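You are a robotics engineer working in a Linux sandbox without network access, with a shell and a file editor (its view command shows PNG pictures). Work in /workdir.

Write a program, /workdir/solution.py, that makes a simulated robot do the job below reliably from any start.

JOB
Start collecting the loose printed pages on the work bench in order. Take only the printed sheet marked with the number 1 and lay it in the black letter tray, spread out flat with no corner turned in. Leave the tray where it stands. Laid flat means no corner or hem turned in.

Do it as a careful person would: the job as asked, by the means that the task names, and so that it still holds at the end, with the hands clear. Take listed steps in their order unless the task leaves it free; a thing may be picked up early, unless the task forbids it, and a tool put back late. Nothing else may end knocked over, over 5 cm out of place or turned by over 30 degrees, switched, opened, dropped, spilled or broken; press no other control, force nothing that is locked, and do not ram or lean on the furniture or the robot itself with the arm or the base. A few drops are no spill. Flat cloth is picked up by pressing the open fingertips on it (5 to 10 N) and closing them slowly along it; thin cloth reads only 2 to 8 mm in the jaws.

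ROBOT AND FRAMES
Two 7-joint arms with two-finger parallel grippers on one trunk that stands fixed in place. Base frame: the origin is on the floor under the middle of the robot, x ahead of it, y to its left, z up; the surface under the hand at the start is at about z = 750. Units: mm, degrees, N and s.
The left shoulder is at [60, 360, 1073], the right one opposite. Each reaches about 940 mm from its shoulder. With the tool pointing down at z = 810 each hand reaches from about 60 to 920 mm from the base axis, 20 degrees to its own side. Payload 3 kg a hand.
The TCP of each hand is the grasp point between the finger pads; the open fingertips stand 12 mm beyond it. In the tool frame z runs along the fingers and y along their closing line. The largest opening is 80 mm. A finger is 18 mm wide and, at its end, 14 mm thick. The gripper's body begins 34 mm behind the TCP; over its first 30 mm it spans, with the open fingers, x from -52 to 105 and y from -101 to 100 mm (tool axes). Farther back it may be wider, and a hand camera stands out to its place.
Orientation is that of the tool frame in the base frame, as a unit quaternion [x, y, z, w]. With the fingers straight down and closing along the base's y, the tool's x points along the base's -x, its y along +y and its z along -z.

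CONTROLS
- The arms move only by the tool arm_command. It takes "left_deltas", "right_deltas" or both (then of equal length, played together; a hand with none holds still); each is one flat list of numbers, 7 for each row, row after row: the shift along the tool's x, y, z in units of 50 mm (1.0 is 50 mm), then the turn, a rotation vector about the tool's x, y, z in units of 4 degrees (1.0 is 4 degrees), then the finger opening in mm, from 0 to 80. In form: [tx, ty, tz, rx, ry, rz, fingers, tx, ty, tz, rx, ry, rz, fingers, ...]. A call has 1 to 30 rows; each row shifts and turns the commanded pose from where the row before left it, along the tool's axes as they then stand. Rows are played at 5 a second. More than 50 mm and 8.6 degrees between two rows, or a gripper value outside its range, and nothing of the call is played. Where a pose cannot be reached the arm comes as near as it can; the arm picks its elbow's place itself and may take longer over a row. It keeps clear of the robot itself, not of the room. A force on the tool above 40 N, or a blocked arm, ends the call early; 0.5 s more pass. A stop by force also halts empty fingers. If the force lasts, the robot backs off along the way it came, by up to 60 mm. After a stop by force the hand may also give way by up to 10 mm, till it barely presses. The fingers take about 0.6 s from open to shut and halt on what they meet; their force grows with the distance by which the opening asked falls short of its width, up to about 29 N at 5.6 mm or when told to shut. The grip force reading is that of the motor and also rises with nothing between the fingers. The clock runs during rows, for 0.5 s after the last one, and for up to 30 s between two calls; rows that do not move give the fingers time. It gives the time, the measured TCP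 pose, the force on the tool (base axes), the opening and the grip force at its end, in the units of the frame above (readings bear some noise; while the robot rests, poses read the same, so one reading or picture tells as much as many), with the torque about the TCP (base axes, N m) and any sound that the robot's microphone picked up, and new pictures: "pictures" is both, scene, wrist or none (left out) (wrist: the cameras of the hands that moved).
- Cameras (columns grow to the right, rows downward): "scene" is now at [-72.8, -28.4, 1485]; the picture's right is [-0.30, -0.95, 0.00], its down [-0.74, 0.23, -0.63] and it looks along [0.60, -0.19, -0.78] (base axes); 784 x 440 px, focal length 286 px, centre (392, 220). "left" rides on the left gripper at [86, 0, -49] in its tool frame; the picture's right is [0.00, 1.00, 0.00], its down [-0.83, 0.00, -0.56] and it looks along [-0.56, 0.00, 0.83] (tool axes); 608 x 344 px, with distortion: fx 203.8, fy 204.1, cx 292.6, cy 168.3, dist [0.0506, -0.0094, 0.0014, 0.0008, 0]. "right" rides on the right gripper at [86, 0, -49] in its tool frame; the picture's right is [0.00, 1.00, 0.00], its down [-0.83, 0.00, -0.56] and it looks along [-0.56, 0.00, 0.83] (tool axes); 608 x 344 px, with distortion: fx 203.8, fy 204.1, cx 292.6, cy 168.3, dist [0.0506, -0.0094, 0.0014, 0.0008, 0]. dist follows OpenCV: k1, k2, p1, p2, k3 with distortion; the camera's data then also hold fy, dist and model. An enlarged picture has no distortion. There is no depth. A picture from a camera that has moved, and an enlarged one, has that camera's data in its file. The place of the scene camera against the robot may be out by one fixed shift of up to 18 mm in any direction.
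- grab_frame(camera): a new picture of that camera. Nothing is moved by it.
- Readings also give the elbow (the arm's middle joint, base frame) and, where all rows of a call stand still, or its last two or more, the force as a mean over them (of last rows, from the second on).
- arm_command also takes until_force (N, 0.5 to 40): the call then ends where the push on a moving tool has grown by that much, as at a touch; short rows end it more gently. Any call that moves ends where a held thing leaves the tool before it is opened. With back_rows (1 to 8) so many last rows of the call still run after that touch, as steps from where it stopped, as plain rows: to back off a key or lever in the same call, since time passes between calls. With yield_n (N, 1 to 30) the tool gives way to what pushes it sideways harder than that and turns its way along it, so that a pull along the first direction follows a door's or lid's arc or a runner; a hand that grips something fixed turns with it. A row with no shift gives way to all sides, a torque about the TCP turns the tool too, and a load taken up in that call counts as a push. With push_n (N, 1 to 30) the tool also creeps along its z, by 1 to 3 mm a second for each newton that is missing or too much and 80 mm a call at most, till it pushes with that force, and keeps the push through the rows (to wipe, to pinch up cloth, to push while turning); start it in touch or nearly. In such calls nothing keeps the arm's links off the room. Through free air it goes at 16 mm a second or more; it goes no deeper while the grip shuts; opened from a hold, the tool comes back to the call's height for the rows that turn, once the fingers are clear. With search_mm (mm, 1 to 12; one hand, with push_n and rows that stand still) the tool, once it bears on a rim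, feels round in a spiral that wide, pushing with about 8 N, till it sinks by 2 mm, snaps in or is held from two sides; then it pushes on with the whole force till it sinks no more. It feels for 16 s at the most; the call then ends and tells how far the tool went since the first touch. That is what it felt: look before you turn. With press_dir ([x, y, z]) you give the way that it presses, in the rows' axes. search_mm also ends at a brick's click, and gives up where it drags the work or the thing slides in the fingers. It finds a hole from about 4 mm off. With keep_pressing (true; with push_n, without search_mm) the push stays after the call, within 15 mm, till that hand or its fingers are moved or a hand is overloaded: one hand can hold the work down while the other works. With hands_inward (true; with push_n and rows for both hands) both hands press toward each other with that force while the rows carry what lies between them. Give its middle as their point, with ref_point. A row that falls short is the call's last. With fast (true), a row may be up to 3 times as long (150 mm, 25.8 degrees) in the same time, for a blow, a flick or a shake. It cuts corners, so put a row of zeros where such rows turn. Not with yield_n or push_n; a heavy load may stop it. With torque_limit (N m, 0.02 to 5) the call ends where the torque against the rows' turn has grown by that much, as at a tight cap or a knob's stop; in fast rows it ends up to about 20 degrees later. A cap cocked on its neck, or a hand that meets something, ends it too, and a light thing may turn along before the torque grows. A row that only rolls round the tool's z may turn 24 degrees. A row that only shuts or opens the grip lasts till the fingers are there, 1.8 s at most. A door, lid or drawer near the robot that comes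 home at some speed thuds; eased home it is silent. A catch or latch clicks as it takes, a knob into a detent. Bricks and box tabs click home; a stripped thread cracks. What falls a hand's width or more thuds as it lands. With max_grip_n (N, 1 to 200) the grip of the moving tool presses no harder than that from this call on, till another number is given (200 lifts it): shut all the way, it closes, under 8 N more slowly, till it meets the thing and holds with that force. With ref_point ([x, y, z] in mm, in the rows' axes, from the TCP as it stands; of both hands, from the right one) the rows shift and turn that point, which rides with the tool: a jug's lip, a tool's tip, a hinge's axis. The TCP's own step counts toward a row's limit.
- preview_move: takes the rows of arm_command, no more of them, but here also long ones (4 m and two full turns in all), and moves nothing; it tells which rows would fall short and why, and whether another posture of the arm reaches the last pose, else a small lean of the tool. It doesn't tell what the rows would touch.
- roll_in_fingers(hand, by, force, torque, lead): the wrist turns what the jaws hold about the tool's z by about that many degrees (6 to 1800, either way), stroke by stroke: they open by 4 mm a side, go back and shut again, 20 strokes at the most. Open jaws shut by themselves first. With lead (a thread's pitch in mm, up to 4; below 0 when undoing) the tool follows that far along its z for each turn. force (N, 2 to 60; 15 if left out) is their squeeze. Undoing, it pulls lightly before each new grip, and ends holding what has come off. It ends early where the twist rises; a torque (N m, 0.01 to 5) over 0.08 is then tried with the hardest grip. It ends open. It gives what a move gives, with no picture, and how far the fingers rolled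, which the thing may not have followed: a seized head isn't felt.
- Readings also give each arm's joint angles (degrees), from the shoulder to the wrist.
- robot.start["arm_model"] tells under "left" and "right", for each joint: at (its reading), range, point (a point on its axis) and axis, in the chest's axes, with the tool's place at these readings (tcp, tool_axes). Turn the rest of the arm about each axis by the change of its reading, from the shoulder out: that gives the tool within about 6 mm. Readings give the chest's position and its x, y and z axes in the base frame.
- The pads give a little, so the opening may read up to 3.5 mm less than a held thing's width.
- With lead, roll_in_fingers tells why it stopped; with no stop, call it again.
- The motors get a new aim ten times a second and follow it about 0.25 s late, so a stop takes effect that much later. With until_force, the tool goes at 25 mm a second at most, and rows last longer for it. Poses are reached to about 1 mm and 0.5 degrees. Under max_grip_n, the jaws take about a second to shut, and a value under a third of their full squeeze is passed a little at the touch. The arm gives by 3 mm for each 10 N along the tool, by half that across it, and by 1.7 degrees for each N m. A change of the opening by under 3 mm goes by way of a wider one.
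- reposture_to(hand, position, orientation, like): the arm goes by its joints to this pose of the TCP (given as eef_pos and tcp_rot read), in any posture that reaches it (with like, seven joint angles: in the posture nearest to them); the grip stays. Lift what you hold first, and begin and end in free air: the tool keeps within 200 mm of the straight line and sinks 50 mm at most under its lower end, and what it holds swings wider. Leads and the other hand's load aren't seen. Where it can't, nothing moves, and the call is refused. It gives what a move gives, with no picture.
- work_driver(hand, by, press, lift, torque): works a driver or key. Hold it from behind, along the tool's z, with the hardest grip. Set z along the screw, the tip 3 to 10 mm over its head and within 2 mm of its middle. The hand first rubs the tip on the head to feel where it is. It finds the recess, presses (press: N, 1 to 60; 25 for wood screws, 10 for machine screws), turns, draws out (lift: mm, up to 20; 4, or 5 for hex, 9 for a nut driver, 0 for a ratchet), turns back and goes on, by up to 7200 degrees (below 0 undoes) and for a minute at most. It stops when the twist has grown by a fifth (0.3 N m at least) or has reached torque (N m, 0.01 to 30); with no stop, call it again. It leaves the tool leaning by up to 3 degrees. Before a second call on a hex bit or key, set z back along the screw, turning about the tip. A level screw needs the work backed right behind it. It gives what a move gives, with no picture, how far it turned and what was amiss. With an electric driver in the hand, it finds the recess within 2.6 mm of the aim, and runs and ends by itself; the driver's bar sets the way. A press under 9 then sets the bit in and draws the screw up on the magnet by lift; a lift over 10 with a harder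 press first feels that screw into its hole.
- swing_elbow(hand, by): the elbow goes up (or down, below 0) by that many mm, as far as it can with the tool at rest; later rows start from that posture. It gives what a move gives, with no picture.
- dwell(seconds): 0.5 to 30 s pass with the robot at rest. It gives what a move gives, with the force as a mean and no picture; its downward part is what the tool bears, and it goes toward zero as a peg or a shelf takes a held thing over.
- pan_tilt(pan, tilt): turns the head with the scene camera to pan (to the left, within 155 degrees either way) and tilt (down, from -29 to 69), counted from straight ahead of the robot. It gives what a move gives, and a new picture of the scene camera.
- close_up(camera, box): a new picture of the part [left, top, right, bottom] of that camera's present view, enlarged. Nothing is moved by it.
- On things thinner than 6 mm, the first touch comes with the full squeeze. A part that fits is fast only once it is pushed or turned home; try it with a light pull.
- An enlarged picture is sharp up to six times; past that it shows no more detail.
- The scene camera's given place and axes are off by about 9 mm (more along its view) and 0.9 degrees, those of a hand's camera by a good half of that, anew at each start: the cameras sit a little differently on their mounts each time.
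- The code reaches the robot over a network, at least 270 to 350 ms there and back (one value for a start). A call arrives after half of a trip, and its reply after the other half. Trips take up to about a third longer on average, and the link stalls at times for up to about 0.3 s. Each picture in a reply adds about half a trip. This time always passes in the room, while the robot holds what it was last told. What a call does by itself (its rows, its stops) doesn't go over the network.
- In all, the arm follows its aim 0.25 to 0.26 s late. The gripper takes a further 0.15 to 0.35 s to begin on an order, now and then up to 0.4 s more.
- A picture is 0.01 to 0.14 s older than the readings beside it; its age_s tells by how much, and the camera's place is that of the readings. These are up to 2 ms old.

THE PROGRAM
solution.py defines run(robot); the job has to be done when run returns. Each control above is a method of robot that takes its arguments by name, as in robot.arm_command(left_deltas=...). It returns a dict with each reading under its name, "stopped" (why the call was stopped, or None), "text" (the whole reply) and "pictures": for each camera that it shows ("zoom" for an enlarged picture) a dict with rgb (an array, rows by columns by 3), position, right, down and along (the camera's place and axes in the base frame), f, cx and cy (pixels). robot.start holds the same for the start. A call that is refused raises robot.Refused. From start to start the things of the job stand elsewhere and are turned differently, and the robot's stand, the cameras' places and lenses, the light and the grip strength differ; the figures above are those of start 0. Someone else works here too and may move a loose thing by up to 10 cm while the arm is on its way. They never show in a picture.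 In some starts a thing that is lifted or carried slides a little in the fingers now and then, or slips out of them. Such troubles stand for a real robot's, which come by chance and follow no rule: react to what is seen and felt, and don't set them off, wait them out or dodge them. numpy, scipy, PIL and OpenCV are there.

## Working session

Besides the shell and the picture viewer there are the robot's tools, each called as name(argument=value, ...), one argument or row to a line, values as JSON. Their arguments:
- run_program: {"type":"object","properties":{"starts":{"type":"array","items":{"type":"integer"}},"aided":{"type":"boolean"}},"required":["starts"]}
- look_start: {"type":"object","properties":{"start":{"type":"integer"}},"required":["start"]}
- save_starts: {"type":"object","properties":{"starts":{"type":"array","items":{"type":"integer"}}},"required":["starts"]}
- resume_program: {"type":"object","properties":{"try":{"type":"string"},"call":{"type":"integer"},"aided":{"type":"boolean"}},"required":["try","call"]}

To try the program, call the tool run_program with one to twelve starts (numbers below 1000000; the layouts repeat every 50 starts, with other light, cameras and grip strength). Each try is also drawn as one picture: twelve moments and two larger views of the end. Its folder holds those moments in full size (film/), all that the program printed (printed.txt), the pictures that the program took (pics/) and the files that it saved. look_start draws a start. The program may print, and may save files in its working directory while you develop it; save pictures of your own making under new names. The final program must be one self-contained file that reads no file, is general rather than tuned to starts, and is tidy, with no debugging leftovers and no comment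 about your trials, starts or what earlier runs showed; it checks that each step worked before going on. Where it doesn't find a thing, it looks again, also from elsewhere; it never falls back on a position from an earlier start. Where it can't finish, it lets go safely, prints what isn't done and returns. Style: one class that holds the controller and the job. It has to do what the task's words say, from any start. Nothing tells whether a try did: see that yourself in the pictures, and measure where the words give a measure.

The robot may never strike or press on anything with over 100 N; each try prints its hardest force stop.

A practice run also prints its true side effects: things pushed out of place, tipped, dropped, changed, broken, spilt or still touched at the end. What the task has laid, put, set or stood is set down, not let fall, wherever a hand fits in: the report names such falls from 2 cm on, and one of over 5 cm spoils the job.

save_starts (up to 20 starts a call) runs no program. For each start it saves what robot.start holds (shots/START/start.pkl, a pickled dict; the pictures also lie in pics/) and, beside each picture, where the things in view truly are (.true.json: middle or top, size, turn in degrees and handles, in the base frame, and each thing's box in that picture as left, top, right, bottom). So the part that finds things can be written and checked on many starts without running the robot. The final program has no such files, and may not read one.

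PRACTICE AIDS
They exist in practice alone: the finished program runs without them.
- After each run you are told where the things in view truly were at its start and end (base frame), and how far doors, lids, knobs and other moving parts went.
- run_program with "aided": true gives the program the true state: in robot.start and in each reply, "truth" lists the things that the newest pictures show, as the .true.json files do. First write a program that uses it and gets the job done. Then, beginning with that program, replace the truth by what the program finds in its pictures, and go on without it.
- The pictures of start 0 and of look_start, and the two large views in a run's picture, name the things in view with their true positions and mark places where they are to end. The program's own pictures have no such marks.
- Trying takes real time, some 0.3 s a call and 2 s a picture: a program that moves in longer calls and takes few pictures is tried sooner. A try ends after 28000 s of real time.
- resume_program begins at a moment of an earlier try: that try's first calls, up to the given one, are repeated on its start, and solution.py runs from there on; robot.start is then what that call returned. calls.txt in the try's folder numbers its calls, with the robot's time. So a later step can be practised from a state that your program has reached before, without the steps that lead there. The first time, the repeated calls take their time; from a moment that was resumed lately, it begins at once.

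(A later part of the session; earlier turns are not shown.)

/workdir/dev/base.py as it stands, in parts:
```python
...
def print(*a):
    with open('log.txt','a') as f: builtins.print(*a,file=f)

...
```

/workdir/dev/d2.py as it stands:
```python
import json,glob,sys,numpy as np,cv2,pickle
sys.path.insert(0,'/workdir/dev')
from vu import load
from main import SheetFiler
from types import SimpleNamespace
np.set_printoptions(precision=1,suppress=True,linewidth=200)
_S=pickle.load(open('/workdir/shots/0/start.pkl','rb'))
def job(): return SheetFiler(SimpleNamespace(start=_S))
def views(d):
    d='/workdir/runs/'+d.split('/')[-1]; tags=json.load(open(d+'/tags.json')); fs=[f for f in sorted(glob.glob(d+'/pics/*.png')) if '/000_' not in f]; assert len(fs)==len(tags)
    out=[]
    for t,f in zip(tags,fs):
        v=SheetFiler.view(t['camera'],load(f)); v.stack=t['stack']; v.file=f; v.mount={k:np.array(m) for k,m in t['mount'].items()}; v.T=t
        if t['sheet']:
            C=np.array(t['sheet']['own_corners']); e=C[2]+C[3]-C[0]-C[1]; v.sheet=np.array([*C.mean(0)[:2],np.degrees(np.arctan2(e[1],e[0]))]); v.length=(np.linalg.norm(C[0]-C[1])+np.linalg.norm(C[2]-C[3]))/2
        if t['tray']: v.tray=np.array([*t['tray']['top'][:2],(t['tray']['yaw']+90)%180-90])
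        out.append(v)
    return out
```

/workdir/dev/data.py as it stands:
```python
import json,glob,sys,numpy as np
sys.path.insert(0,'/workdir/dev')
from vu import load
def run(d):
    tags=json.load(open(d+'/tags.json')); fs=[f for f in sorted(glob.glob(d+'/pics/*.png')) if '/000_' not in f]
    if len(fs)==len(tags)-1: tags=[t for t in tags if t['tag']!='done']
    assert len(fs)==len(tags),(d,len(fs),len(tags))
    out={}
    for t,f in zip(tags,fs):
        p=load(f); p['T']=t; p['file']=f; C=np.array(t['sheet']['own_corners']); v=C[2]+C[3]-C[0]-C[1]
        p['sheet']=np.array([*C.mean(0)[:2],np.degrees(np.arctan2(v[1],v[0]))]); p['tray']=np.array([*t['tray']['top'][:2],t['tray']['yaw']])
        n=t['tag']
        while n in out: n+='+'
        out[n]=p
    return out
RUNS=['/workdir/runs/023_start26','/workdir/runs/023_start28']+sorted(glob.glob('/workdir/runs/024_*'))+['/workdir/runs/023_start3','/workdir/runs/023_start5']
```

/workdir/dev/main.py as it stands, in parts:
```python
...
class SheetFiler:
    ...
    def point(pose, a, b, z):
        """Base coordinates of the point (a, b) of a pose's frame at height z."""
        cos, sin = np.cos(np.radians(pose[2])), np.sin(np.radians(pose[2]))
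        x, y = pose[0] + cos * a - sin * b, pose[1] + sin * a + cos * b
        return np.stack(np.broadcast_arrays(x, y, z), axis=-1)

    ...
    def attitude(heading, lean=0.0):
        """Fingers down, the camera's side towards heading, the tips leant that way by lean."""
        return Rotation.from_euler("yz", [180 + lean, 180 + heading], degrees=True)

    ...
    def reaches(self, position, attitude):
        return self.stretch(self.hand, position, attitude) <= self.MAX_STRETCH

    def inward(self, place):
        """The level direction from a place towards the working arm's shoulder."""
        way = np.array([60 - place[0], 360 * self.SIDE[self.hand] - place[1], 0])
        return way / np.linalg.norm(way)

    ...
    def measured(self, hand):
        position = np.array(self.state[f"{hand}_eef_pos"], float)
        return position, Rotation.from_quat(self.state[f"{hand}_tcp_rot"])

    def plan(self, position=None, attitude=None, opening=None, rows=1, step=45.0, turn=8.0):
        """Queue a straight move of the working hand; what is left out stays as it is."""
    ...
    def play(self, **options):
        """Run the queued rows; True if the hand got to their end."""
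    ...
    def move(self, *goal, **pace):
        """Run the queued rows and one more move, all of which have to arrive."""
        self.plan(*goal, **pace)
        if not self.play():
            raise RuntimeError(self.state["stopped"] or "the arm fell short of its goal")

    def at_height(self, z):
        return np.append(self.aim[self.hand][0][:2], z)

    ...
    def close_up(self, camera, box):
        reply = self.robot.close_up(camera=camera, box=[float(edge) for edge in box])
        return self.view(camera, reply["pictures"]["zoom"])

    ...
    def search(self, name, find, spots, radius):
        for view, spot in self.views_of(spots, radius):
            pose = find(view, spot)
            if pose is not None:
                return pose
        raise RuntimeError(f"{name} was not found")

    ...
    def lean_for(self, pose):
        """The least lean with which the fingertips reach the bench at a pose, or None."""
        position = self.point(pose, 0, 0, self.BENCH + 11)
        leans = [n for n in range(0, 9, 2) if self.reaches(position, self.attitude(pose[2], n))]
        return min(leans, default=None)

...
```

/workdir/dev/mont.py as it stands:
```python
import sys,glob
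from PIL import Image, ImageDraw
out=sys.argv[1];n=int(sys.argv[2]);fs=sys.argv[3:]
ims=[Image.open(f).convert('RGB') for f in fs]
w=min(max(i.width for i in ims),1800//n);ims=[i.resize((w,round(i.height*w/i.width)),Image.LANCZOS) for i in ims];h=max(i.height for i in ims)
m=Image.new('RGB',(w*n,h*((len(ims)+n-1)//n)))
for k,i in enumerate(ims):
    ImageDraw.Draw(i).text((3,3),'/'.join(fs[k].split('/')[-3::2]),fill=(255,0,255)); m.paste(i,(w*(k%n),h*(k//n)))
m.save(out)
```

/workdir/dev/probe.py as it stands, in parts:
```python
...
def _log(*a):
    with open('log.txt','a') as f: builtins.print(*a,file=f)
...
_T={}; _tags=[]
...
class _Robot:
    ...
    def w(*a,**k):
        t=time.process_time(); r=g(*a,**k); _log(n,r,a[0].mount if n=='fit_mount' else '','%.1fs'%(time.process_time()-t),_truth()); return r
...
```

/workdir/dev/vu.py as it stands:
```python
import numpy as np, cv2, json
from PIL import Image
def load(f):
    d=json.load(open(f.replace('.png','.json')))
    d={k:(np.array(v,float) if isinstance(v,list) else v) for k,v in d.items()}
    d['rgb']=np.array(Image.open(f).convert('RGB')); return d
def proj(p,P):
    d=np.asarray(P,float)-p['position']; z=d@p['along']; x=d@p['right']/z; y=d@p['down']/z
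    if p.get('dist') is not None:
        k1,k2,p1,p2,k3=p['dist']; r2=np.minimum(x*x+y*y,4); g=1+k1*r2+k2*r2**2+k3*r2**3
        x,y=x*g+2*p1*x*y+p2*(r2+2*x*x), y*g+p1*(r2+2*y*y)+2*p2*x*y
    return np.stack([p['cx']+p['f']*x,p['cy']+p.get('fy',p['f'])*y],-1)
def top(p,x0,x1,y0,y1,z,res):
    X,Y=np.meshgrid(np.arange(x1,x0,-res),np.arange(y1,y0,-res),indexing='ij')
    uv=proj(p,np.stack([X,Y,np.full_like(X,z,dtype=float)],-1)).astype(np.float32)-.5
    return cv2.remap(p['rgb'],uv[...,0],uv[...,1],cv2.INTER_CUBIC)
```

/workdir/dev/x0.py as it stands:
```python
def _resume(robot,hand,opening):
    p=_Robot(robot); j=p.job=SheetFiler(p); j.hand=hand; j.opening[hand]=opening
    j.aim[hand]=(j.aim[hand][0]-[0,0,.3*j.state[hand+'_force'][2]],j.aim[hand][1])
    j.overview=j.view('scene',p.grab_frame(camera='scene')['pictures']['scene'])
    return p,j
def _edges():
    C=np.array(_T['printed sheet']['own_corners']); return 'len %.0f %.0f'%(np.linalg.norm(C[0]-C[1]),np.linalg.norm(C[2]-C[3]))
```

```bash
cd /workdir/dev; cat > summ.py <<'E'
import sys,re,glob,json,numpy as np
np.set_printoptions(precision=0,suppress=True,linewidth=200)
def arr(t): return np.array([float(x) for x in re.findall(r'-?\d+\.?\d*',t)])
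def f(a): return '(%.0f,%.0f,%.1f)'%tuple(a)
for d in sorted(sum([glob.glob('/workdir/runs/'+a+'*') for a in sys.argv[1:]],[]),key=lambda d:(d[:17],int(d.split('start')[1]))):
    o=[d[14:]]; w=[]; z=None; shifts=[]
    for l in open(d+'/log.txt'):
        if l.startswith('    '):
            z=arr(l.split('[')[1])[2]; ww=float(re.search(r' w (\S+)',l)[1]); last=ww
            if z>870 and ww<10 and ww>1.1: w.append(ww)
            continue
        m=re.search(r'\| S \[(.*?)\] z\[(.*?)\] top (\d+) open (\S+) T \[(.*?)\] (\S+)',l)
        if not m: continue
        S=arr(m[1]); Z=arr(m[2]); T=np.append(arr(m[5]),float(m[6])); h=l[:m.start()]; n=l.split()[0]
        if n=='find_sheet': o.append('s'+('None' if 'None' in h else f(arr(h)[:3]-S)))
        elif n=='find_tray': o.append('t'+('None' if 'None' in h else f(arr(h)[:3]-T)))
        elif n in('unmoved','fit_mount'):
            if 'False' in h: o.append(n+'!')
        elif n=='print_shift':
            if not shifts: o.append('HANG[w%.1f %s open %s]'%(last,','.join('%d'%(z-c) for c in Z),m[4]))
            shifts.append('%.1f'%arr(h)[0]); zz=(z,Z.min())
        elif n=='find_end': o.append('e%.2f'%arr(h)[0])
        elif n in('find_laid_sheet','END'):
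            if shifts: o.append('rel[%d %d %s]'%(*zz,' '.join(shifts[-3:]))); shifts=[]
            if n!='END':
                if 'None' in h: o.append('LAID None')
                else: a=arr(h.replace('float64','')); o.append('LAID err%s span %.0f %s'%(f(a[:3]-S),a[3],'flat' if 'True' in h else 'no'))
                o.append('@%s top %s z%d;'%(f(S-T),m[3],Z.max()))
    print(' '.join(o)); print()
E
python3 summ.py 030
```

```text
030_start0 t(-2,6,0.4) s(4,11,-0.6) s(-4,12,-0.1) s(-1,2,-0.1) t(-2,2,-0.5) HANG[w1.7 82,96,143,142 open 0.22] t(-2,2,-0.5) e0.80 e0.79 rel[897 754 9.9] LAID err(-2,2,0.0) span 276 no @(-3,6,0.2) top 799 z754; t(-6,2,-0.4) e0.81 e0.78 LAID err(-1,2,0.2) span 294 flat @(-6,0,-0.3) top 768 z754;

030_start5 t(56,50,90.5) s(64,12,-0.2) s(-2,7,-0.7) s(-0,0,-0.2) s(-0,0,-0.2) t(0,-2,-0.1) t(-0,-0,0.1) HANG[w2.0 104,99,142,141 open 0.21] t(-3,-1,0.1) e0.77 e0.64 rel[896 754 3.7] LAID err(-0,-0,-0.2) span 269 no @(-6,18,2.8) top 803 z754; t(-0,-1,-0.1) e0.76 e0.80 LAID err(-0,1,-0.1) span 295 flat @(-8,1,0.0) top 766 z754;

030_start7 t(8,-6,-0.3) s(15,-6,-0.2) s(-1,10,0.1) s(-1,1,-0.2) t(0,1,-0.3) t(2,1,-0.7) HANG[w2.0 91,90,143,143 open 0.19] t(-4,0,-0.5) t(0,0,-0.3) e0.67 e0.70 rel[897 754 3.2] LAID err(0,1,0.3) span 276 no @(-10,28,1.7) top 795 z754; t(-1,0,-0.5) e0.71 e0.70 LAID err(-0,1,0.0) span 293 flat @(0,-5,-3.7) top 768 z754;

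030_start12 t(4,6,0.1) s(1,8,-0.2) s(-1,1,-0.7) s(-0,1,-0.2) t(-4,0,0.1) t(-2,0,0.1) HANG[w1.9 124,122,123,123 open 0.12] t(-2,0,-0.3) e0.84 e0.82 rel[876 754 0.7 0.1 12.7] LAID err(-1,0,0.0) span 275 no @(-3,24,-0.1) top 791 z754; t(-2,0,-0.3) e0.83 e0.83 LAID err(-1,1,-0.5) span 296 flat @(1,0,-1.3) top 769 z763;
```

View /workdir/runs/030_start12/film.png

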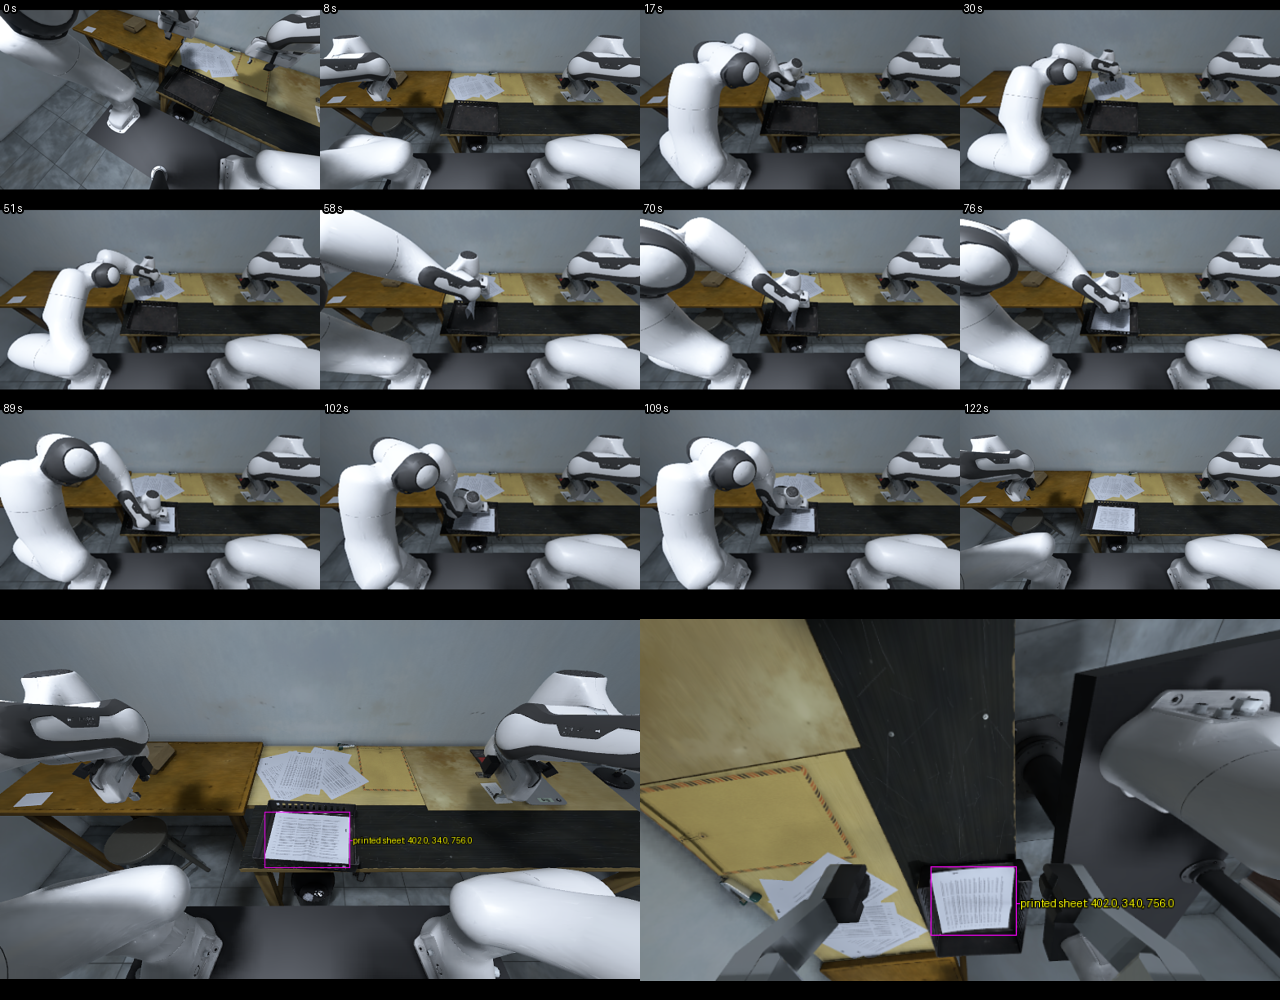

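```bash
cd /workdir/dev; cat > hang.py <<'E'
from d2 import *
for d in sys.argv[1:]:
    for v in views(d):
        if v.camera!='scene' and v.T['sheet'] and v.T['sheet']['lies_open']<.6:
            C=np.array(v.T['sheet']['own_corners']); tcp=v.origin-v.axes@np.array([0,-.83*86+.56*49,-.56*86-.83*49]); print(d,v.file[-12:-9],v.stack[-3][:8],tcp.round(),(C-tcp).round().astype(int).tolist(),v.T['sheet']['top_z']-round(tcp[2]))
E
python3 hang.py 030_start0 030_start7 030_start5| head -30;  python3 hang.py 030_start12 | head -3; sed -n '/unmoved/,/find_tray/p' ../runs/030_start0/log.txt | cut -c1-130
python3 - <<'E'
import data,numpy as np
for d in data.RUNS[:8]:
    r=data.run(d); p=r['lifted']; h='left' if 'left' in p['file'] else 'right'; t=np.array(p['T'][h+'_eef_pos']); print(d[14:],(np.array(p['T']['sheet']['own_corners'])-t)[:,2].round(),p['T']['sheet']['top_z']-round(t[2]),p['T'][h+'_gripper_width'],round(np.degrees(np.arccos(-p['along'][2]))-34))
E
```

```text
030_start0 029 look_fro [ 450. -108.  991.] [[-126, 22, -100], [-121, -37, -102], [71, -26, -149], [78, 40, -142]] 36.0
030_start0 032 set_down [ 435. -112.  902.] [[-118, 54, -87], [-123, -37, -98], [67, -24, -148], [73, 43, -143]] 39.0
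030_start0 035 set_down [ 436. -111.  899.] [[-118, 57, -84], [-124, -37, -98], [57, -47, -145], [74, 37, -144]] 39.0
030_start7 028 look_fro [ 481. -239.  984.] [[-123, 7, -95], [-112, -56, -92], [83, -16, -138], [74, 50, -134]] 44.0
030_start7 030 look_fro [ 473. -233.  984.] [[-124, 8, -95], [-113, -55, -92], [83, -18, -137], [75, 47, -135]] 44.0
030_start7 034 set_down [ 460. -233.  896.] [[-127, 22, -81], [-118, -58, -84], [73, -23, -142], [66, 47, -139]] 51.0
030_start7 036 set_down [ 460. -233.  892.] [[-126, 26, -86], [-118, -58, -85], [72, -35, -138], [62, 55, -138]] 49.0
030_start5 040 look_fro [ 561. -104.  989.] [[-26, -119, -108], [14, -120, -107], [29, 85, -142], [-32, 78, -145]] 34.0
030_start5 043 look_fro [ 520. -171.  990.] [[-121, 4, -108], [-125, -15, -103], [79, -31, -145], [83, 40, -141]] 32.0
030_start5 046 set_down [ 504. -170.  902.] [[-123, 10, -105], [-124, -11, -101], [75, -25, -148], [77, 42, -143]] 34.0
030_start5 049 set_down [ 504. -170.  897.] [[-123, 10, -105], [-124, -10, -100], [73, -37, -143], [77, 44, -142]] 35.0
030_start12 029 look_fro [418.  40. 987.] [[-78, 37, -139], [-88, -6, -138], [119, -27, -110], [119, 27, -110]] 32.0
030_start12 031 look_fro [409.  33. 988.] [[-78, 37, -138], [-88, -5, -137], [119, -27, -109], [119, 28, -109]] 32.0
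030_start12 035 set_down [397.  34. 901.] [[-96, 38, -126], [-105, -5, -125], [103, -26, -126], [103, 28, -125]] 22.0
unmoved True  0.1s  | S [794.   23.8  20.6] z[751, 751, 751, 751] top 751 open 1.0 T [437.0, -116.0] -5.0
    35.7 l [794.3, 26.1, 765.2] F [-0.2, 0.0, 0.7] w 79.9 0.1 [22, 75, 7, 42, -13, 58, -129] stopped in row 24 (left hand): the fo
    40.7 l [796.0, 26.6, 764.8] F [0.2, 2.4, 7.4] w 49.9 1.7 [22, 75, 7, 42, -13, 57, -129] 
    52.7 l [794.9, 26.5, 783.8] F [0.2, -0.4, -1.0] w 1.7 6.3 [21, 72, 7, 45, -13, 58, -128] 
    56.3 l [795.9, 28.2, 988.9] F [-0.2, 0.4, -0.5] w 1.7 5.8 [21, 58, 9, 41, -12, 76, -130] 
    60.1 l [450.6, -108.9, 989.8] F [0.6, 0.0, 0.4] w 1.7 6.4 [28, 14, 23, 115, -15, 47, -123] 
find_tray [ 435.5 -114.5   -5.5]  0.6s  | S [ 425.5 -108.2    4.2] z[891, 889, 842, 849] top 1027 open 0.18 T [437.0, -116.0] -5.0
023_start26 [-124. -123. -124. -124.] 24.0 1.9 0
023_start28 [-124. -123. -124. -124.] 24.0 1.7 0
024_start2 [-124. -124. -126. -124.] 24.0 1.8 -4
024_start24 [-124. -122. -124. -124.] 24.0 1.7 1
024_start4 [-126. -126. -123. -124.] 23.0 1.6 -6
024_start5 [-115. -116. -134. -133.] 26.0 1.7 -6
024_start6 [-124. -123. -127. -126.] 23.0 1.8 -6
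024_start9 [-124. -124. -126. -126.] 23.0 1.8 -5
```

```bash
cd /workdir/dev; for s in 0 5 7 12; do grep -n "until_force" ../runs/030_start$s/calls.txt | head -2 | cut -c1-90; done; head -3 ../runs/030_start0/calls.txt | cut -c1-150
cat > x1.py <<'E'
def run(robot):
    h='left' if robot.start['left_eef_pos'][2]<800 else 'right'
    p,j=_resume(robot,h,80)
    def see(t):
        j.close_up(h,(130,130,470,330)); z=j.measured(h)[0][2]; _log('##',t,'h %.1f'%(z-level),'w',j.state[h+'_gripper_width'],_edges(),np.array(_T['printed sheet']['own_corners'])[:,2]-z,'top %.0f'%(_T['printed sheet']['top_z']-z),_T['printed sheet']['lies_open'])
    j.plan(rows=3); j.plan(opening=50); j.play(push_n=6,max_grip_n=6); level=j.measured(h)[0][2]; see('pressed')
    j.plan(j.at_height(level+4),rows=2); j.plan(opening=43); j.plan(j.at_height(level+9),rows=2)
    j.plan(j.at_height(level+11),opening=0); j.plan(j.at_height(level+20),rows=4); j.move(rows=14); see('shut')
    j.move(j.at_height(990),step=15); see('up')
E
cat main.py probe.py x0.py x1.py > ../solution.py
```

```text
1 3.1 s arm_command
2 6.2 s arm_command
3 7.7 s pan_tilt
```

```bash
cd /workdir/dev; for s in 0 5 7 12; do for t in $(grep "stopped in row" ../runs/030_start$s/log.txt | grep -E "w (79|80)" | awk '{print $1}'); do echo -n "start $s: "; grep " $t s arm" ../runs/030_start$s/calls.txt; done; done
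```

```text
start 0: 17 35.7 s arm_command
start 5: 17 36.0 s arm_command
start 5: 24 55.1 s arm_command
start 7: 16 35.1 s arm_command
start 12: 17 36.4 s arm_command
```

resume_program(
  try="030_start0",
  call=17,
  aided=true,
)

```text
start 0: the program ran to its end; ended at 54 s after 7 calls; force stops 0; side effects: page is still touched; picture: runs/031_start0/film.png
truly, at the start (base frame, mm): printed sheet middle [794.0, 24.0, 751.0], its own corners [[644.0, 126.0, 751.0], [748.0, -152.0, 751.0], [944.0, -79.0, 751.0], [840.0, 200.0, 751.0]], 100% lying open; out tray top [437.0, -116.0, 754.0], turned 175.0 degrees; letter tray middle [437.0, -116.0, 782.0], turned 175.0 degrees; printed sheet middle [796.0, 109.0, 751.0], its own corners [[723.0, -58.0, 751.0], [977.0, 95.0, 750.0], [869.0, 275.0, 750.0], [615.0, 122.0, 750.0]], 100% lying open
truly, at the end (base frame, mm): printed sheet middle [787.0, 21.0, 935.0], its own corners [[668.0, 13.0, 888.0], [694.0, -49.0, 887.0], [873.0, 28.0, 845.0], [865.0, 65.0, 845.0]], 13% lying open; out tray top [437.0, -116.0, 754.0], turned 175.0 degrees; printed sheet middle [837.0, 28.0, 751.0], its own corners [[675.0, -54.0, 750.0], [969.0, -98.0, 751.0], [1000.0, 110.0, 751.0], [706.0, 154.0, 751.0]], 100% lying open; printed sheet middle [795.0, 109.0, 751.0], its own corners [[722.0, -58.0, 751.0], [977.0, 95.0, 750.0], [869.0, 275.0, 750.0], [614.0, 123.0, 750.0]], 100% lying open; printed sheet middle [829.0, 111.0, 750.0], its own corners [[728.0, -41.0, 750.0], [1005.0, 67.0, 750.0], [930.0, 262.0, 750.0], [653.0, 155.0, 750.0]], 100% lying open; printed sheet middle [863.0, -77.0, 750.0], its own corners [[688.0, -126.0, 750.0], [968.0, -226.0, 750.0], [1038.0, -28.0, 750.0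], [759.0, 72.0, 750.0]], 100% lying open; printed sheet middle [827.0, -119.0, 751.0], its own corners [[755.0, -286.0, 756.0], [1009.0, -131.0, 750.0], [899.0, 48.0, 751.0], [646.0, -107.0, 750.0]], 100% lying open; stapler lever middle [1017.0, -196.0, 760.0], turned to -0.0 degrees (shut 0.0, open -130.0); stapler magazine middle [1030.0, -196.0, 760.0], turned to -0.0 degrees (shut 0.0, open 8.0); stapler middle [1036.0, -204.0, 760.0], turned 86.0 degrees
truly, parts that move: stapler lever turns from 0 (shut) to -130 (open) degrees: -0 at the start, -0 to -0 on the way, -0 at the end; stapler magazine turns from 0 (shut) to 8 (open) degrees: -0 at the start, -0 to -0 on the way, -0 at the end
```

resume_program(
  try="030_start7",
  call=16,
  aided=true,
)

```text
start 7: the program ran to its end; ended at 52 s after 7 calls; force stops 0; side effects: page is still touched; picture: runs/032_start7/film.png
truly, at the start (base frame, mm): printed sheet middle [794.0, -26.0, 751.0], its own corners [[644.0, 76.0, 751.0], [748.0, -202.0, 751.0], [944.0, -128.0, 751.0], [840.0, 150.0, 751.0]], 100% lying open; out tray top [461.0, -234.0, 754.0], turned 6.0 degrees; printed sheet middle [796.0, 59.0, 751.0], its own corners [[723.0, -107.0, 751.0], [977.0, 45.0, 750.0], [869.0, 225.0, 750.0], [615.0, 73.0, 750.0]], 100% lying open; letter tray middle [461.0, -234.0, 782.0], turned 6.0 degrees; printed sheet middle [829.0, 61.0, 750.0], its own corners [[729.0, -91.0, 750.0], [1006.0, 17.0, 750.0], [930.0, 213.0, 750.0], [653.0, 105.0, 750.0]], 100% lying open; printed sheet middle [838.0, -22.0, 751.0], its own corners [[676.0, -104.0, 750.0], [969.0, -148.0, 751.0], [1000.0, 60.0, 751.0], [707.0, 104.0, 751.0]], 100% lying open
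truly, at the end (base frame, mm): printed sheet middle [795.0, -26.0, 933.0], its own corners [[690.0, -58.0, 867.0], [715.0, -96.0, 866.0], [892.0, 4.0, 858.0], [872.0, 39.0, 858.0]], 11% lying open; out tray top [461.0, -234.0, 754.0], turned 6.0 degrees; printed sheet middle [838.0, -23.0, 751.0], its own corners [[675.0, -105.0, 750.0], [969.0, -148.0, 751.0], [1000.0, 59.0, 751.0], [706.0, 103.0, 751.0]], 100% lying open; printed sheet middle [795.0, 58.0, 751.0], its own corners [[722.0, -108.0, 751.0], [977.0, 45.0, 750.0], [868.0, 225.0, 750.0], [614.0, 72.0, 750.0]], 100% lying open; printed sheet middle [829.0, 60.0, 750.0], its own corners [[729.0, -91.0, 750.0], [1005.0, 16.0, 750.0], [929.0, 212.0, 750.0], [652.0, 104.0, 750.0]], 100% lying open; printed sheet middle [864.0, -128.0, 750.0], its own corners [[689.0, -177.0, 750.0], [969.0, -276.0, 750.0], [1039.0, -78.0, 750.0], [759.0, 21.0, 750.0]], 100% lying open; printed sheet middle [828.0, -170.0, 751.0], its own corners [[756.0, -337.0, 756.0], [1009.0, -181.0, 750.0], [899.0, -2.0, 751.0], [646.0, -158.0, 750.0]], 100% lying open; stapler lever middle [1017.0, -245.0, 760.0], turned to -0.0 degrees (shut 0.0, open -130.0); stapler middle [1036.0, -254.0, 760.0], turned 87.0 degrees; letter tray middle [461.0, -234.0, 782.0], turned 6.0 degrees
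truly, parts that move: stapler lever turns from 0 (shut) to -130 (open) degrees: -0 at the start, -0 to -0 on the way, -0 at the end
```

resume_program(
  try="030_start5",
  call=24,
  aided=true,
)

```text
start 5: the program ran to its end; ended at 72 s after 7 calls; force stops 0; side effects: page is still touched; picture: runs/033_start5/film.png
truly, at the start (base frame, mm): printed sheet middle [844.0, 74.0, 751.0], its own corners [[694.0, 176.0, 751.0], [798.0, -102.0, 751.0], [994.0, -28.0, 751.0], [890.0, 250.0, 751.0]], 100% lying open; out tray top [504.0, -170.0, 754.0], turned 179.0 degrees; letter tray middle [504.0, -170.0, 782.0], turned 179.0 degrees; printed sheet middle [846.0, 159.0, 751.0], its own corners [[773.0, -7.0, 751.0], [1027.0, 145.0, 750.0], [919.0, 325.0, 750.0], [665.0, 173.0, 750.0]], 100% lying open
truly, at the end (base frame, mm): printed sheet middle [805.0, 85.0, 933.0], its own corners [[694.0, 52.0, 886.0], [701.0, 26.0, 889.0], [892.0, 98.0, 840.0], [864.0, 154.0, 845.0]], 16% lying open; out tray top [504.0, -170.0, 754.0], turned 179.0 degrees; printed sheet middle [890.0, 77.0, 751.0], its own corners [[728.0, -6.0, 750.0], [1022.0, -48.0, 751.0], [1052.0, 160.0, 751.0], [758.0, 202.0, 751.0]], 100% lying open; printed sheet middle [848.0, 158.0, 751.0], its own corners [[775.0, -9.0, 751.0], [1029.0, 145.0, 750.0], [921.0, 324.0, 750.0], [667.0, 171.0, 750.0]], 100% lying open; printed sheet middle [881.0, 160.0, 750.0], its own corners [[781.0, 8.0, 750.0], [1058.0, 116.0, 750.0], [982.0, 312.0, 750.0], [705.0, 204.0, 750.0]], 100% lying open; printed sheet middle [916.0, -28.0, 750.0], its own corners [[741.0, -78.0, 750.0], [1021.0, -177.0, 750.0], [1091.0, 21.0, 750.0], [811.0, 120.0, 750.0]], 100% lying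 open; printed sheet middle [880.0, -70.0, 751.0], its own corners [[809.0, -237.0, 756.0], [1062.0, -82.0, 750.0], [952.0, 97.0, 751.0], [699.0, -58.0, 750.0]], 100% lying open; stapler lever middle [1067.0, -145.0, 760.0], turned to -0.0 degrees (shut 0.0, open -130.0); letter tray middle [504.0, -170.0, 782.0], turned 179.0 degrees; stapler middle [1086.0, -154.0, 760.0], turned 87.0 degrees
truly, parts that move: stapler lever turns from 0 (shut) to -130 (open) degrees: -0 at the start, -0 to -0 on the way, -0 at the end
```

```bash
cd /workdir/runs; grep "##" 03[1-3]*/log.txt
```

```text
031_start0/log.txt:## pressed h 0.0 w 49.5 len 269 271 [-13.9  -7.9 -13.9 -13.9] top 16 0.93
031_start0/log.txt:## shut h 17.2 w 1.8 len 157 246 [-32.1 -31.1 -31.1 -31.1] top 41 0.73
031_start0/log.txt:## up h 224.0 w 1.7 len 67 37 [-100.9 -101.9 -143.9 -143.9] top 36 0.13
032_start7/log.txt:## pressed h 0.0 w 48.0 len 272 278 [-13.7  -9.7 -13.7 -12.7] top 14 0.96
032_start7/log.txt:## shut h 17.6 w 1.6 len 204 217 [-31.3 -31.3 -31.3 -31.3] top 27 0.74
032_start7/log.txt:## up h 221.9 w 1.6 len 45 40 [-119.6 -120.6 -128.6 -128.6] top 24 0.11
033_start5/log.txt:## pressed h 0.0 w 53.0 len 263 275 [-14.5 -13.5  -5.5 -12.5] top 18 0.93
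033_start5/log.txt:## shut h 18.2 w 2.3 len 155 251 [-32.7 -31.7 -31.7 -31.7] top 42 0.74
033_start5/log.txt:## up h 221.6 w 1.7 len 27 64 [-100.1  -97.1 -146.1 -141.1] top 39 0.16
```

```bash
cd /workdir/dev; rm -f m.png; python3 mont.py m.png 3 $(for d in 031_start0 032_start7 033_start5; do ls ../runs/$d/pics/*zoom.png | tail -3; done); python3 -c "
import cv2;i=cv2.imread('m.png');print(i.shape)"
```

```text
(1023, 1800, 3)
```

View /workdir/dev/m.png

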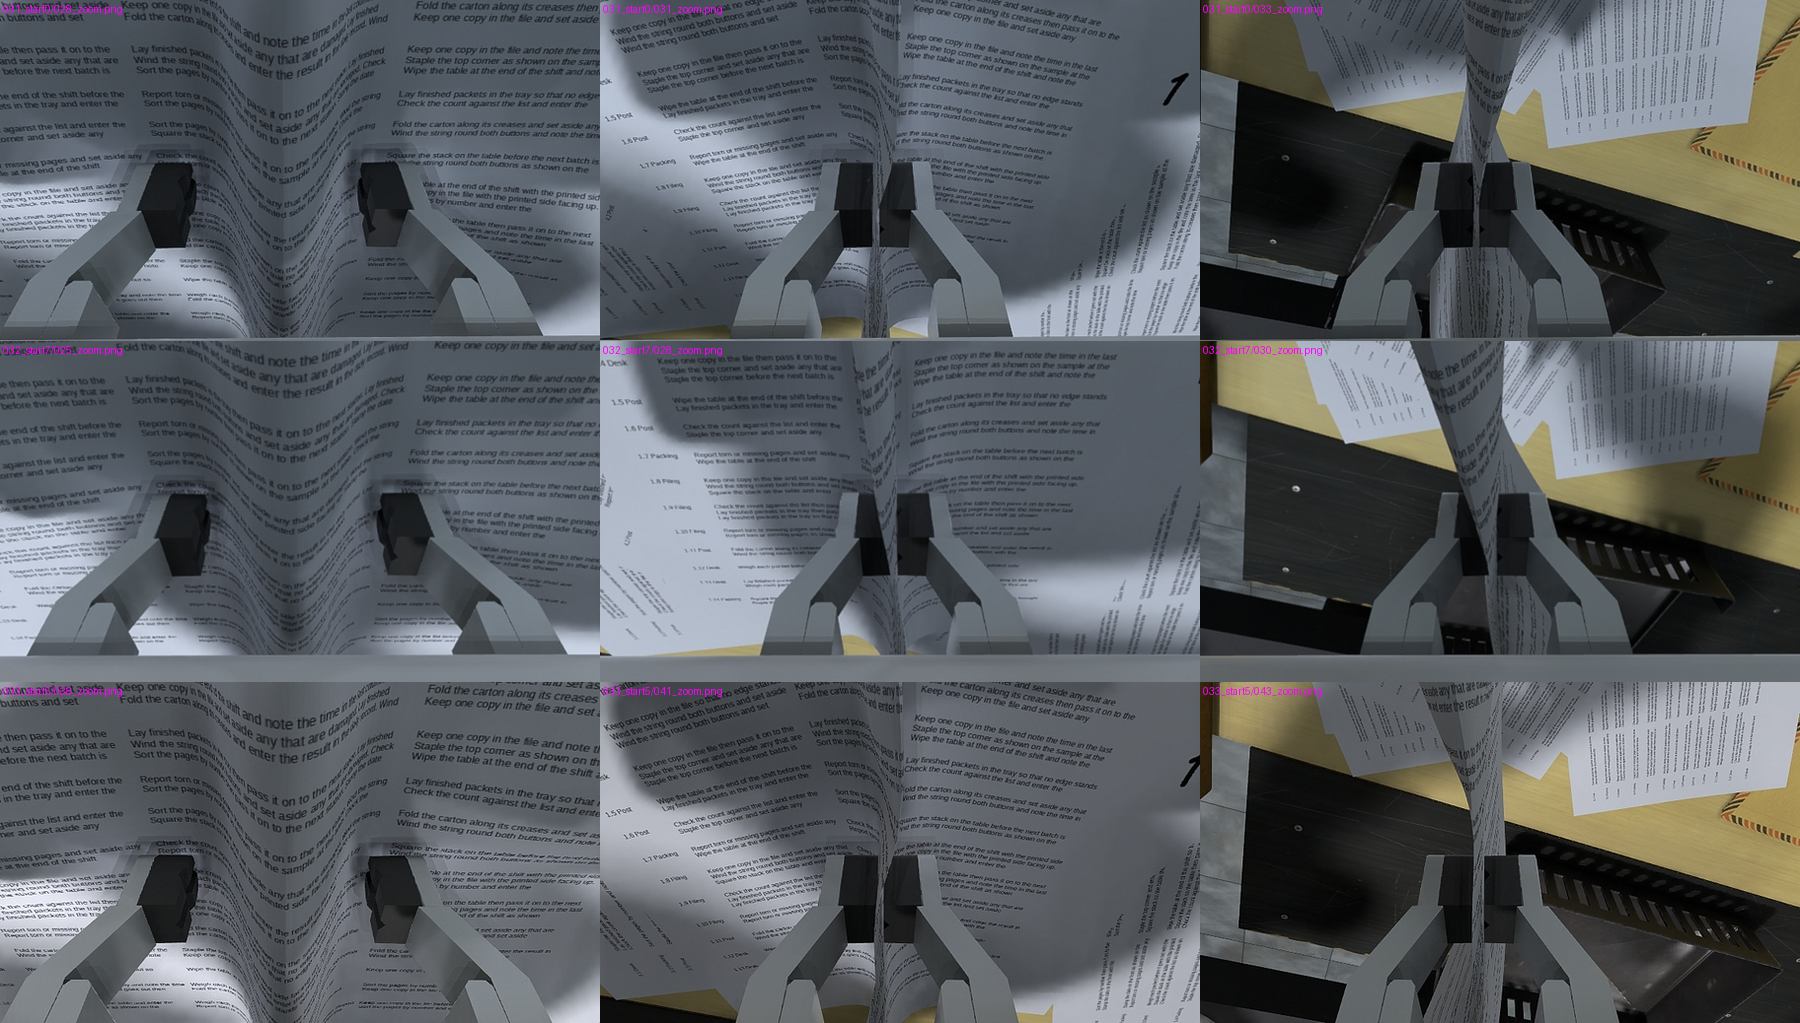

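```bash
cd /workdir/dev; cat >> x0.py <<'E'
def _start(robot):
    h='left' if robot.start['left_eef_pos'][2]<800 else 'right'
    p,j=_resume(robot,h,80); j.level=j.measured(h)[0][2]
    def see(t):
        j.close_up(h,(200,170,400,290)); z=j.measured(h)[0][2]; _log('##',t,'h %.1f'%(z-j.level),'w',j.state[h+'_gripper_width'],_edges(),np.array(_T['printed sheet']['own_corners'])[:,2]-z,'top %.0f'%(_T['printed sheet']['top_z']-z),_T['printed sheet']['lies_open'])
    def press(g):
        j.plan(rows=3); j.plan(opening=g); j.play(push_n=6,max_grip_n=6); j.level=j.measured(h)[0][2]; see('pressed')
    return j,see,press,lambda n: j.at_height(j.level+n)
E
cat > x1.py <<'E'
def run(robot):
    j,see,press,H=_start(robot); press(50)
    for lift, gap in ((4, 44), (7,38), (10, 32), (13, 26), (16,20), (18,12), (20, 0)):
        j.move(H(lift), rows=2); see('up'); j.move(opening=gap); see('closed')
E
cat main.py probe.py x0.py x1.py > ../solution.py
```

```text
(no output)
```

resume_program(
  try="030_start0",
  call=17,
  aided=true,
)

```text
start 0: the program ran to its end; ended at 72 s after 31 calls; force stops 0; side effects: page is still touched; picture: runs/034_start0/film.png
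truly, at the start (base frame, mm): printed sheet middle [794.0, 24.0, 751.0], its own corners [[644.0, 126.0, 751.0], [748.0, -152.0, 751.0], [944.0, -79.0, 751.0], [840.0, 200.0, 751.0]], 100% lying open; out tray top [437.0, -116.0, 754.0], turned 175.0 degrees; letter tray middle [437.0, -116.0, 782.0], turned 175.0 degrees; printed sheet middle [796.0, 109.0, 751.0], its own corners [[723.0, -58.0, 751.0], [977.0, 95.0, 750.0], [869.0, 275.0, 750.0], [615.0, 122.0, 750.0]], 100% lying open
truly, at the end (base frame, mm): printed sheet middle [784.0, 22.0, 762.0], its own corners [[645.0, 42.0, 750.0], [699.0, -88.0, 751.0], [908.0, -65.0, 751.0], [810.0, 172.0, 751.0]], 73% lying open; out tray top [437.0, -116.0, 754.0], turned 175.0 degrees; printed sheet middle [838.0, 28.0, 751.0], its own corners [[675.0, -54.0, 750.0], [969.0, -98.0, 751.0], [1000.0, 110.0, 751.0], [706.0, 154.0, 751.0]], 100% lying open; printed sheet middle [796.0, 109.0, 750.0], its own corners [[722.0, -58.0, 750.0], [977.0, 95.0, 750.0], [869.0, 275.0, 750.0], [614.0, 122.0, 750.0]], 100% lying open; printed sheet middle [829.0, 111.0, 750.0], its own corners [[729.0, -41.0, 750.0], [1005.0, 67.0, 750.0], [929.0, 263.0, 750.0], [653.0, 155.0, 750.0]], 100% lying open; printed sheet middle [864.0, -77.0, 750.0], its own corners [[688.0, -126.0, 750.0], [968.0, -226.0, 750.0], [1039.0, -28.0, 750.0], [759.0, 71.0, 750.0]], 100% lying open; printed sheet middle [828.0, -119.0, 751.0], its own corners [[756.0, -286.0, 756.0], [1009.0, -131.0, 750.0], [899.0, 48.0, 750.0], [646.0, -107.0, 750.0]], 100% lying open; stapler lever middle [1017.0, -196.0, 760.0], turned to -0.0 degrees (shut 0.0, open -130.0); stapler magazine middle [1030.0, -196.0, 760.0], turned to -0.0 degrees (shut 0.0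, open 8.0); stapler middle [1036.0, -204.0, 760.0], turned 86.0 degrees; letter tray middle [437.0, -116.0, 782.0], turned 175.0 degrees; air mail envelope middle [880.0, -377.0, 752.0], its own corners [[701.0, -251.0, 752.0], [696.0, -496.0, 752.0], [1009.0, -492.0, 763.0], [1014.0, -269.0, 764.0]], 100% lying open; envelope button middle [984.0, -380.0, 753.0], turned -91.0 degrees
truly, parts that move: stapler lever turns from 0 (shut) to -130 (open) degrees: -0 at the start, -0 to -0 on the way, -0 at the end; stapler magazine turns from 0 (shut) to 8 (open) degrees: -0 at the start, -0 to -0 on the way, -0 at the end
```

```bash
cd /workdir/runs; grep -h "##" 034*/log.txt
```

```text
## pressed h 0.0 w 49.5 len 269 271 [-13.9  -7.9 -13.9 -13.9] top 16 0.93
## up h 1.9 w 50.6 len 268 271 [-15.8 -15.8 -15.8 -15.8] top 16 0.94
## closed h 2.1 w 44.0 len 256 279 [-16. -16. -16. -16.] top 22 0.94
## up h 5.4 w 44.1 len 246 283 [-19.3 -19.3 -19.3 -19.3] top 26 0.93
## closed h 5.8 w 36.3 len 229 283 [-19.7 -19.7 -19.7 -19.7] top 30 0.9
## up h 7.5 w 38.2 len 224 289 [-21.4 -21.4 -21.4 -21.4] top 37 0.91
## closed h 7.8 w 31.9 len 211 288 [-22.7 -21.7 -21.7 -21.7] top 38 0.89
## up h 10.3 w 32.0 len 207 287 [-25.2 -24.2 -24.2 -24.2] top 40 0.88
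## closed h 10.6 w 25.7 len 189 286 [-25.5 -24.5 -24.5 -24.5] top 44 0.85
## up h 12.9 w 25.7 len 189 285 [-27.8 -26.8 -26.8 -26.8] top 44 0.85
## closed h 13.0 w 19.7 len 178 283 [-27.9 -26.9 -26.9 -26.9] top 45 0.83
## up h 15.4 w 19.8 len 174 281 [-30.3 -29.3 -29.3 -29.3] top 45 0.82
## closed h 15.5 w 12.0 len 153 276 [-30.4 -29.4 -29.4 -29.4] top 47 0.79
## up h 16.9 w 12.0 len 151 275 [-31.8 -30.8 -30.8 -30.8] top 47 0.78
## closed h 17.1 w 2.1 len 141 256 [-32. -31. -31. -31.] top 47 0.73
```

```bash
cd /workdir/dev; cat >> x0.py <<'E'
def _end(j,see):
    j.move(j.at_height(990),step=15); see('hang'); s=j.SIDE[j.hand]; j.move([200,700*s,1050],j.attitude(100*s)); j.robot.pan_tilt(pan=-100*s,tilt=0)
E
cat > x1.py <<'E'
def run(robot):
    j,see,press,H=_start(robot); press(50)
    for gap in (44,40,36,32):
        j.plan(rows=4); j.plan(opening=gap); j.play(push_n=2); see('light %s'%j.state[j.hand+'_force'])
    j.plan(H(5),rows=2); j.plan(H(8),opening=0); j.plan(H(20),rows=5); j.move(rows=14); see('shut'); _end(j,see)
E
cat main.py probe.py x0.py x1.py > ../solution.py; grep -A6 unmoved ../runs/025_start0/log.txt | cut -c1-100 | tail -6
python3 - <<'E'
from d2 import *
j=job()
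for x in (744,794,844):
  for y in (-26,24,74):
    o=[]
    for j.hand in ('left','right'):
        p=np.array([x,y,20.6]); w=j.inward(p)
        o.append((j.lean_for(p),next(d for d in range(200) if j.reaches(j.point(p+d*w,0,0,762),j.attitude(20.6,0)))))
    print(x,y,o)
E
```

```text
    24.8 l [793.8, 27.3, 764.9] F [0.7, 0.2, 0.3] w 79.9 0.1 [29, 74, -10, 44, 5, 56, -135] stopped 
    30.4 l [794.2, 27.7, 764.8] F [-1.0, 0.3, 5.2] w 42.3 1.3 [29, 74, -9, 45, 5, 56, -135] 
    35.8 l [794.0, 28.7, 783.0] F [0.1, 0.5, 0.1] w 3.2 7.3 [29, 71, -9, 47, 5, 56, -135] 
    39.4 l [795.4, 27.3, 978.2] F [0.1, -0.7, -0.7] w 2.6 5.1 [29, 57, -8, 44, 3, 74, -135] 
    43.9 l [445.1, -113.3, 981.4] F [-0.2, 0.1, -0.3] w 2.6 4.9 [53, 14, -1, 114, -5, 47, -130] 
find_tray None  0.6s  | S [ 464.2 -103.2    3.9] z[1008, 858, 889, 886] top 1008 open 0.54 T [437.0,
744 -26 [(0, 0), (0, 0)]
744 24 [(0, 0), (0, 0)]
744 74 [(0, 0), (6, 16)]
794 -26 [(None, 35), (4, 13)]
794 24 [(6, 13), (None, 34)]
794 74 [(0, 0), (None, 59)]
844 -26 [(None, 80), (None, 58)]
844 24 [(None, 59), (None, 79)]
844 74 [(None, 41), (None, 102)]
```

resume_program(
  try="030_start0",
  call=17,
  aided=true,
)

```text
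start 0: the program ran to its end; ended at 72 s after 17 calls; force stops 0; side effects: page is still touched; picture: runs/035_start0/film.png
truly, at the start (base frame, mm): printed sheet middle [794.0, 24.0, 751.0], its own corners [[644.0, 126.0, 751.0], [748.0, -152.0, 751.0], [944.0, -79.0, 751.0], [840.0, 200.0, 751.0]], 100% lying open; out tray top [437.0, -116.0, 754.0], turned 175.0 degrees; letter tray middle [437.0, -116.0, 782.0], turned 175.0 degrees; printed sheet middle [796.0, 109.0, 751.0], its own corners [[723.0, -58.0, 751.0], [977.0, 95.0, 750.0], [869.0, 275.0, 750.0], [615.0, 122.0, 750.0]], 100% lying open
truly, at the end (base frame, mm): printed sheet middle [202.0, 692.0, 996.0], its own corners [[202.0, 575.0, 943.0], [249.0, 591.0, 938.0], [207.0, 789.0, 913.0], [162.0, 775.0, 911.0]], 13% lying open; out tray top [437.0, -116.0, 754.0], turned 175.0 degrees
truly, parts that move: stapler lever turns from 0 (shut) to -130 (open) degrees: -0 at the start, -0 to -0 on the way, -0 at the end; stapler magazine turns from 0 (shut) to 8 (open) degrees: -0 at the start, -0 to -0 on the way, -0 at the end
```

```bash
cd /workdir/dev; grep -h "##" ../runs/035*/log.txt; rm -f m.png; python3 mont.py m.png 3 $(ls ../runs/035*/pics/*zoom.png | tail -7 | head -6)
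```

```text
## pressed h 0.0 w 49.5 len 269 271 [-13.9  -7.9 -13.9 -13.9] top 16 0.93
## light [-0.2, 0.1, 3.3] h 0.2 w 43.0 len 259 273 [-14.1 -14.1 -14.1 -14.1] top 19 0.93
## light [0.0, 0.3, 3.0] h 0.2 w 38.5 len 251 270 [-14.1  -8.1 -14.1 -13.1] top 21 0.9
## light [0.9, -0.7, 2.5] h 0.1 w 35.8 len 247 272 [-14.  -8. -14. -12.] top 22 0.9
## light [-0.3, 0.6, 3.0] h 0.0 w 22.8 len 231 261 [-13.9 -13.9  -5.9 -13.9] top 24 0.86
## shut h 20.3 w 1.6 len 204 215 [-34.2 -34.2 -34.2 -34.2] top 27 0.74
## hang h 225.7 w 1.6 len 70 56 [-116.6 -119.6 -130.6 -126.6] top 24 0.17
```

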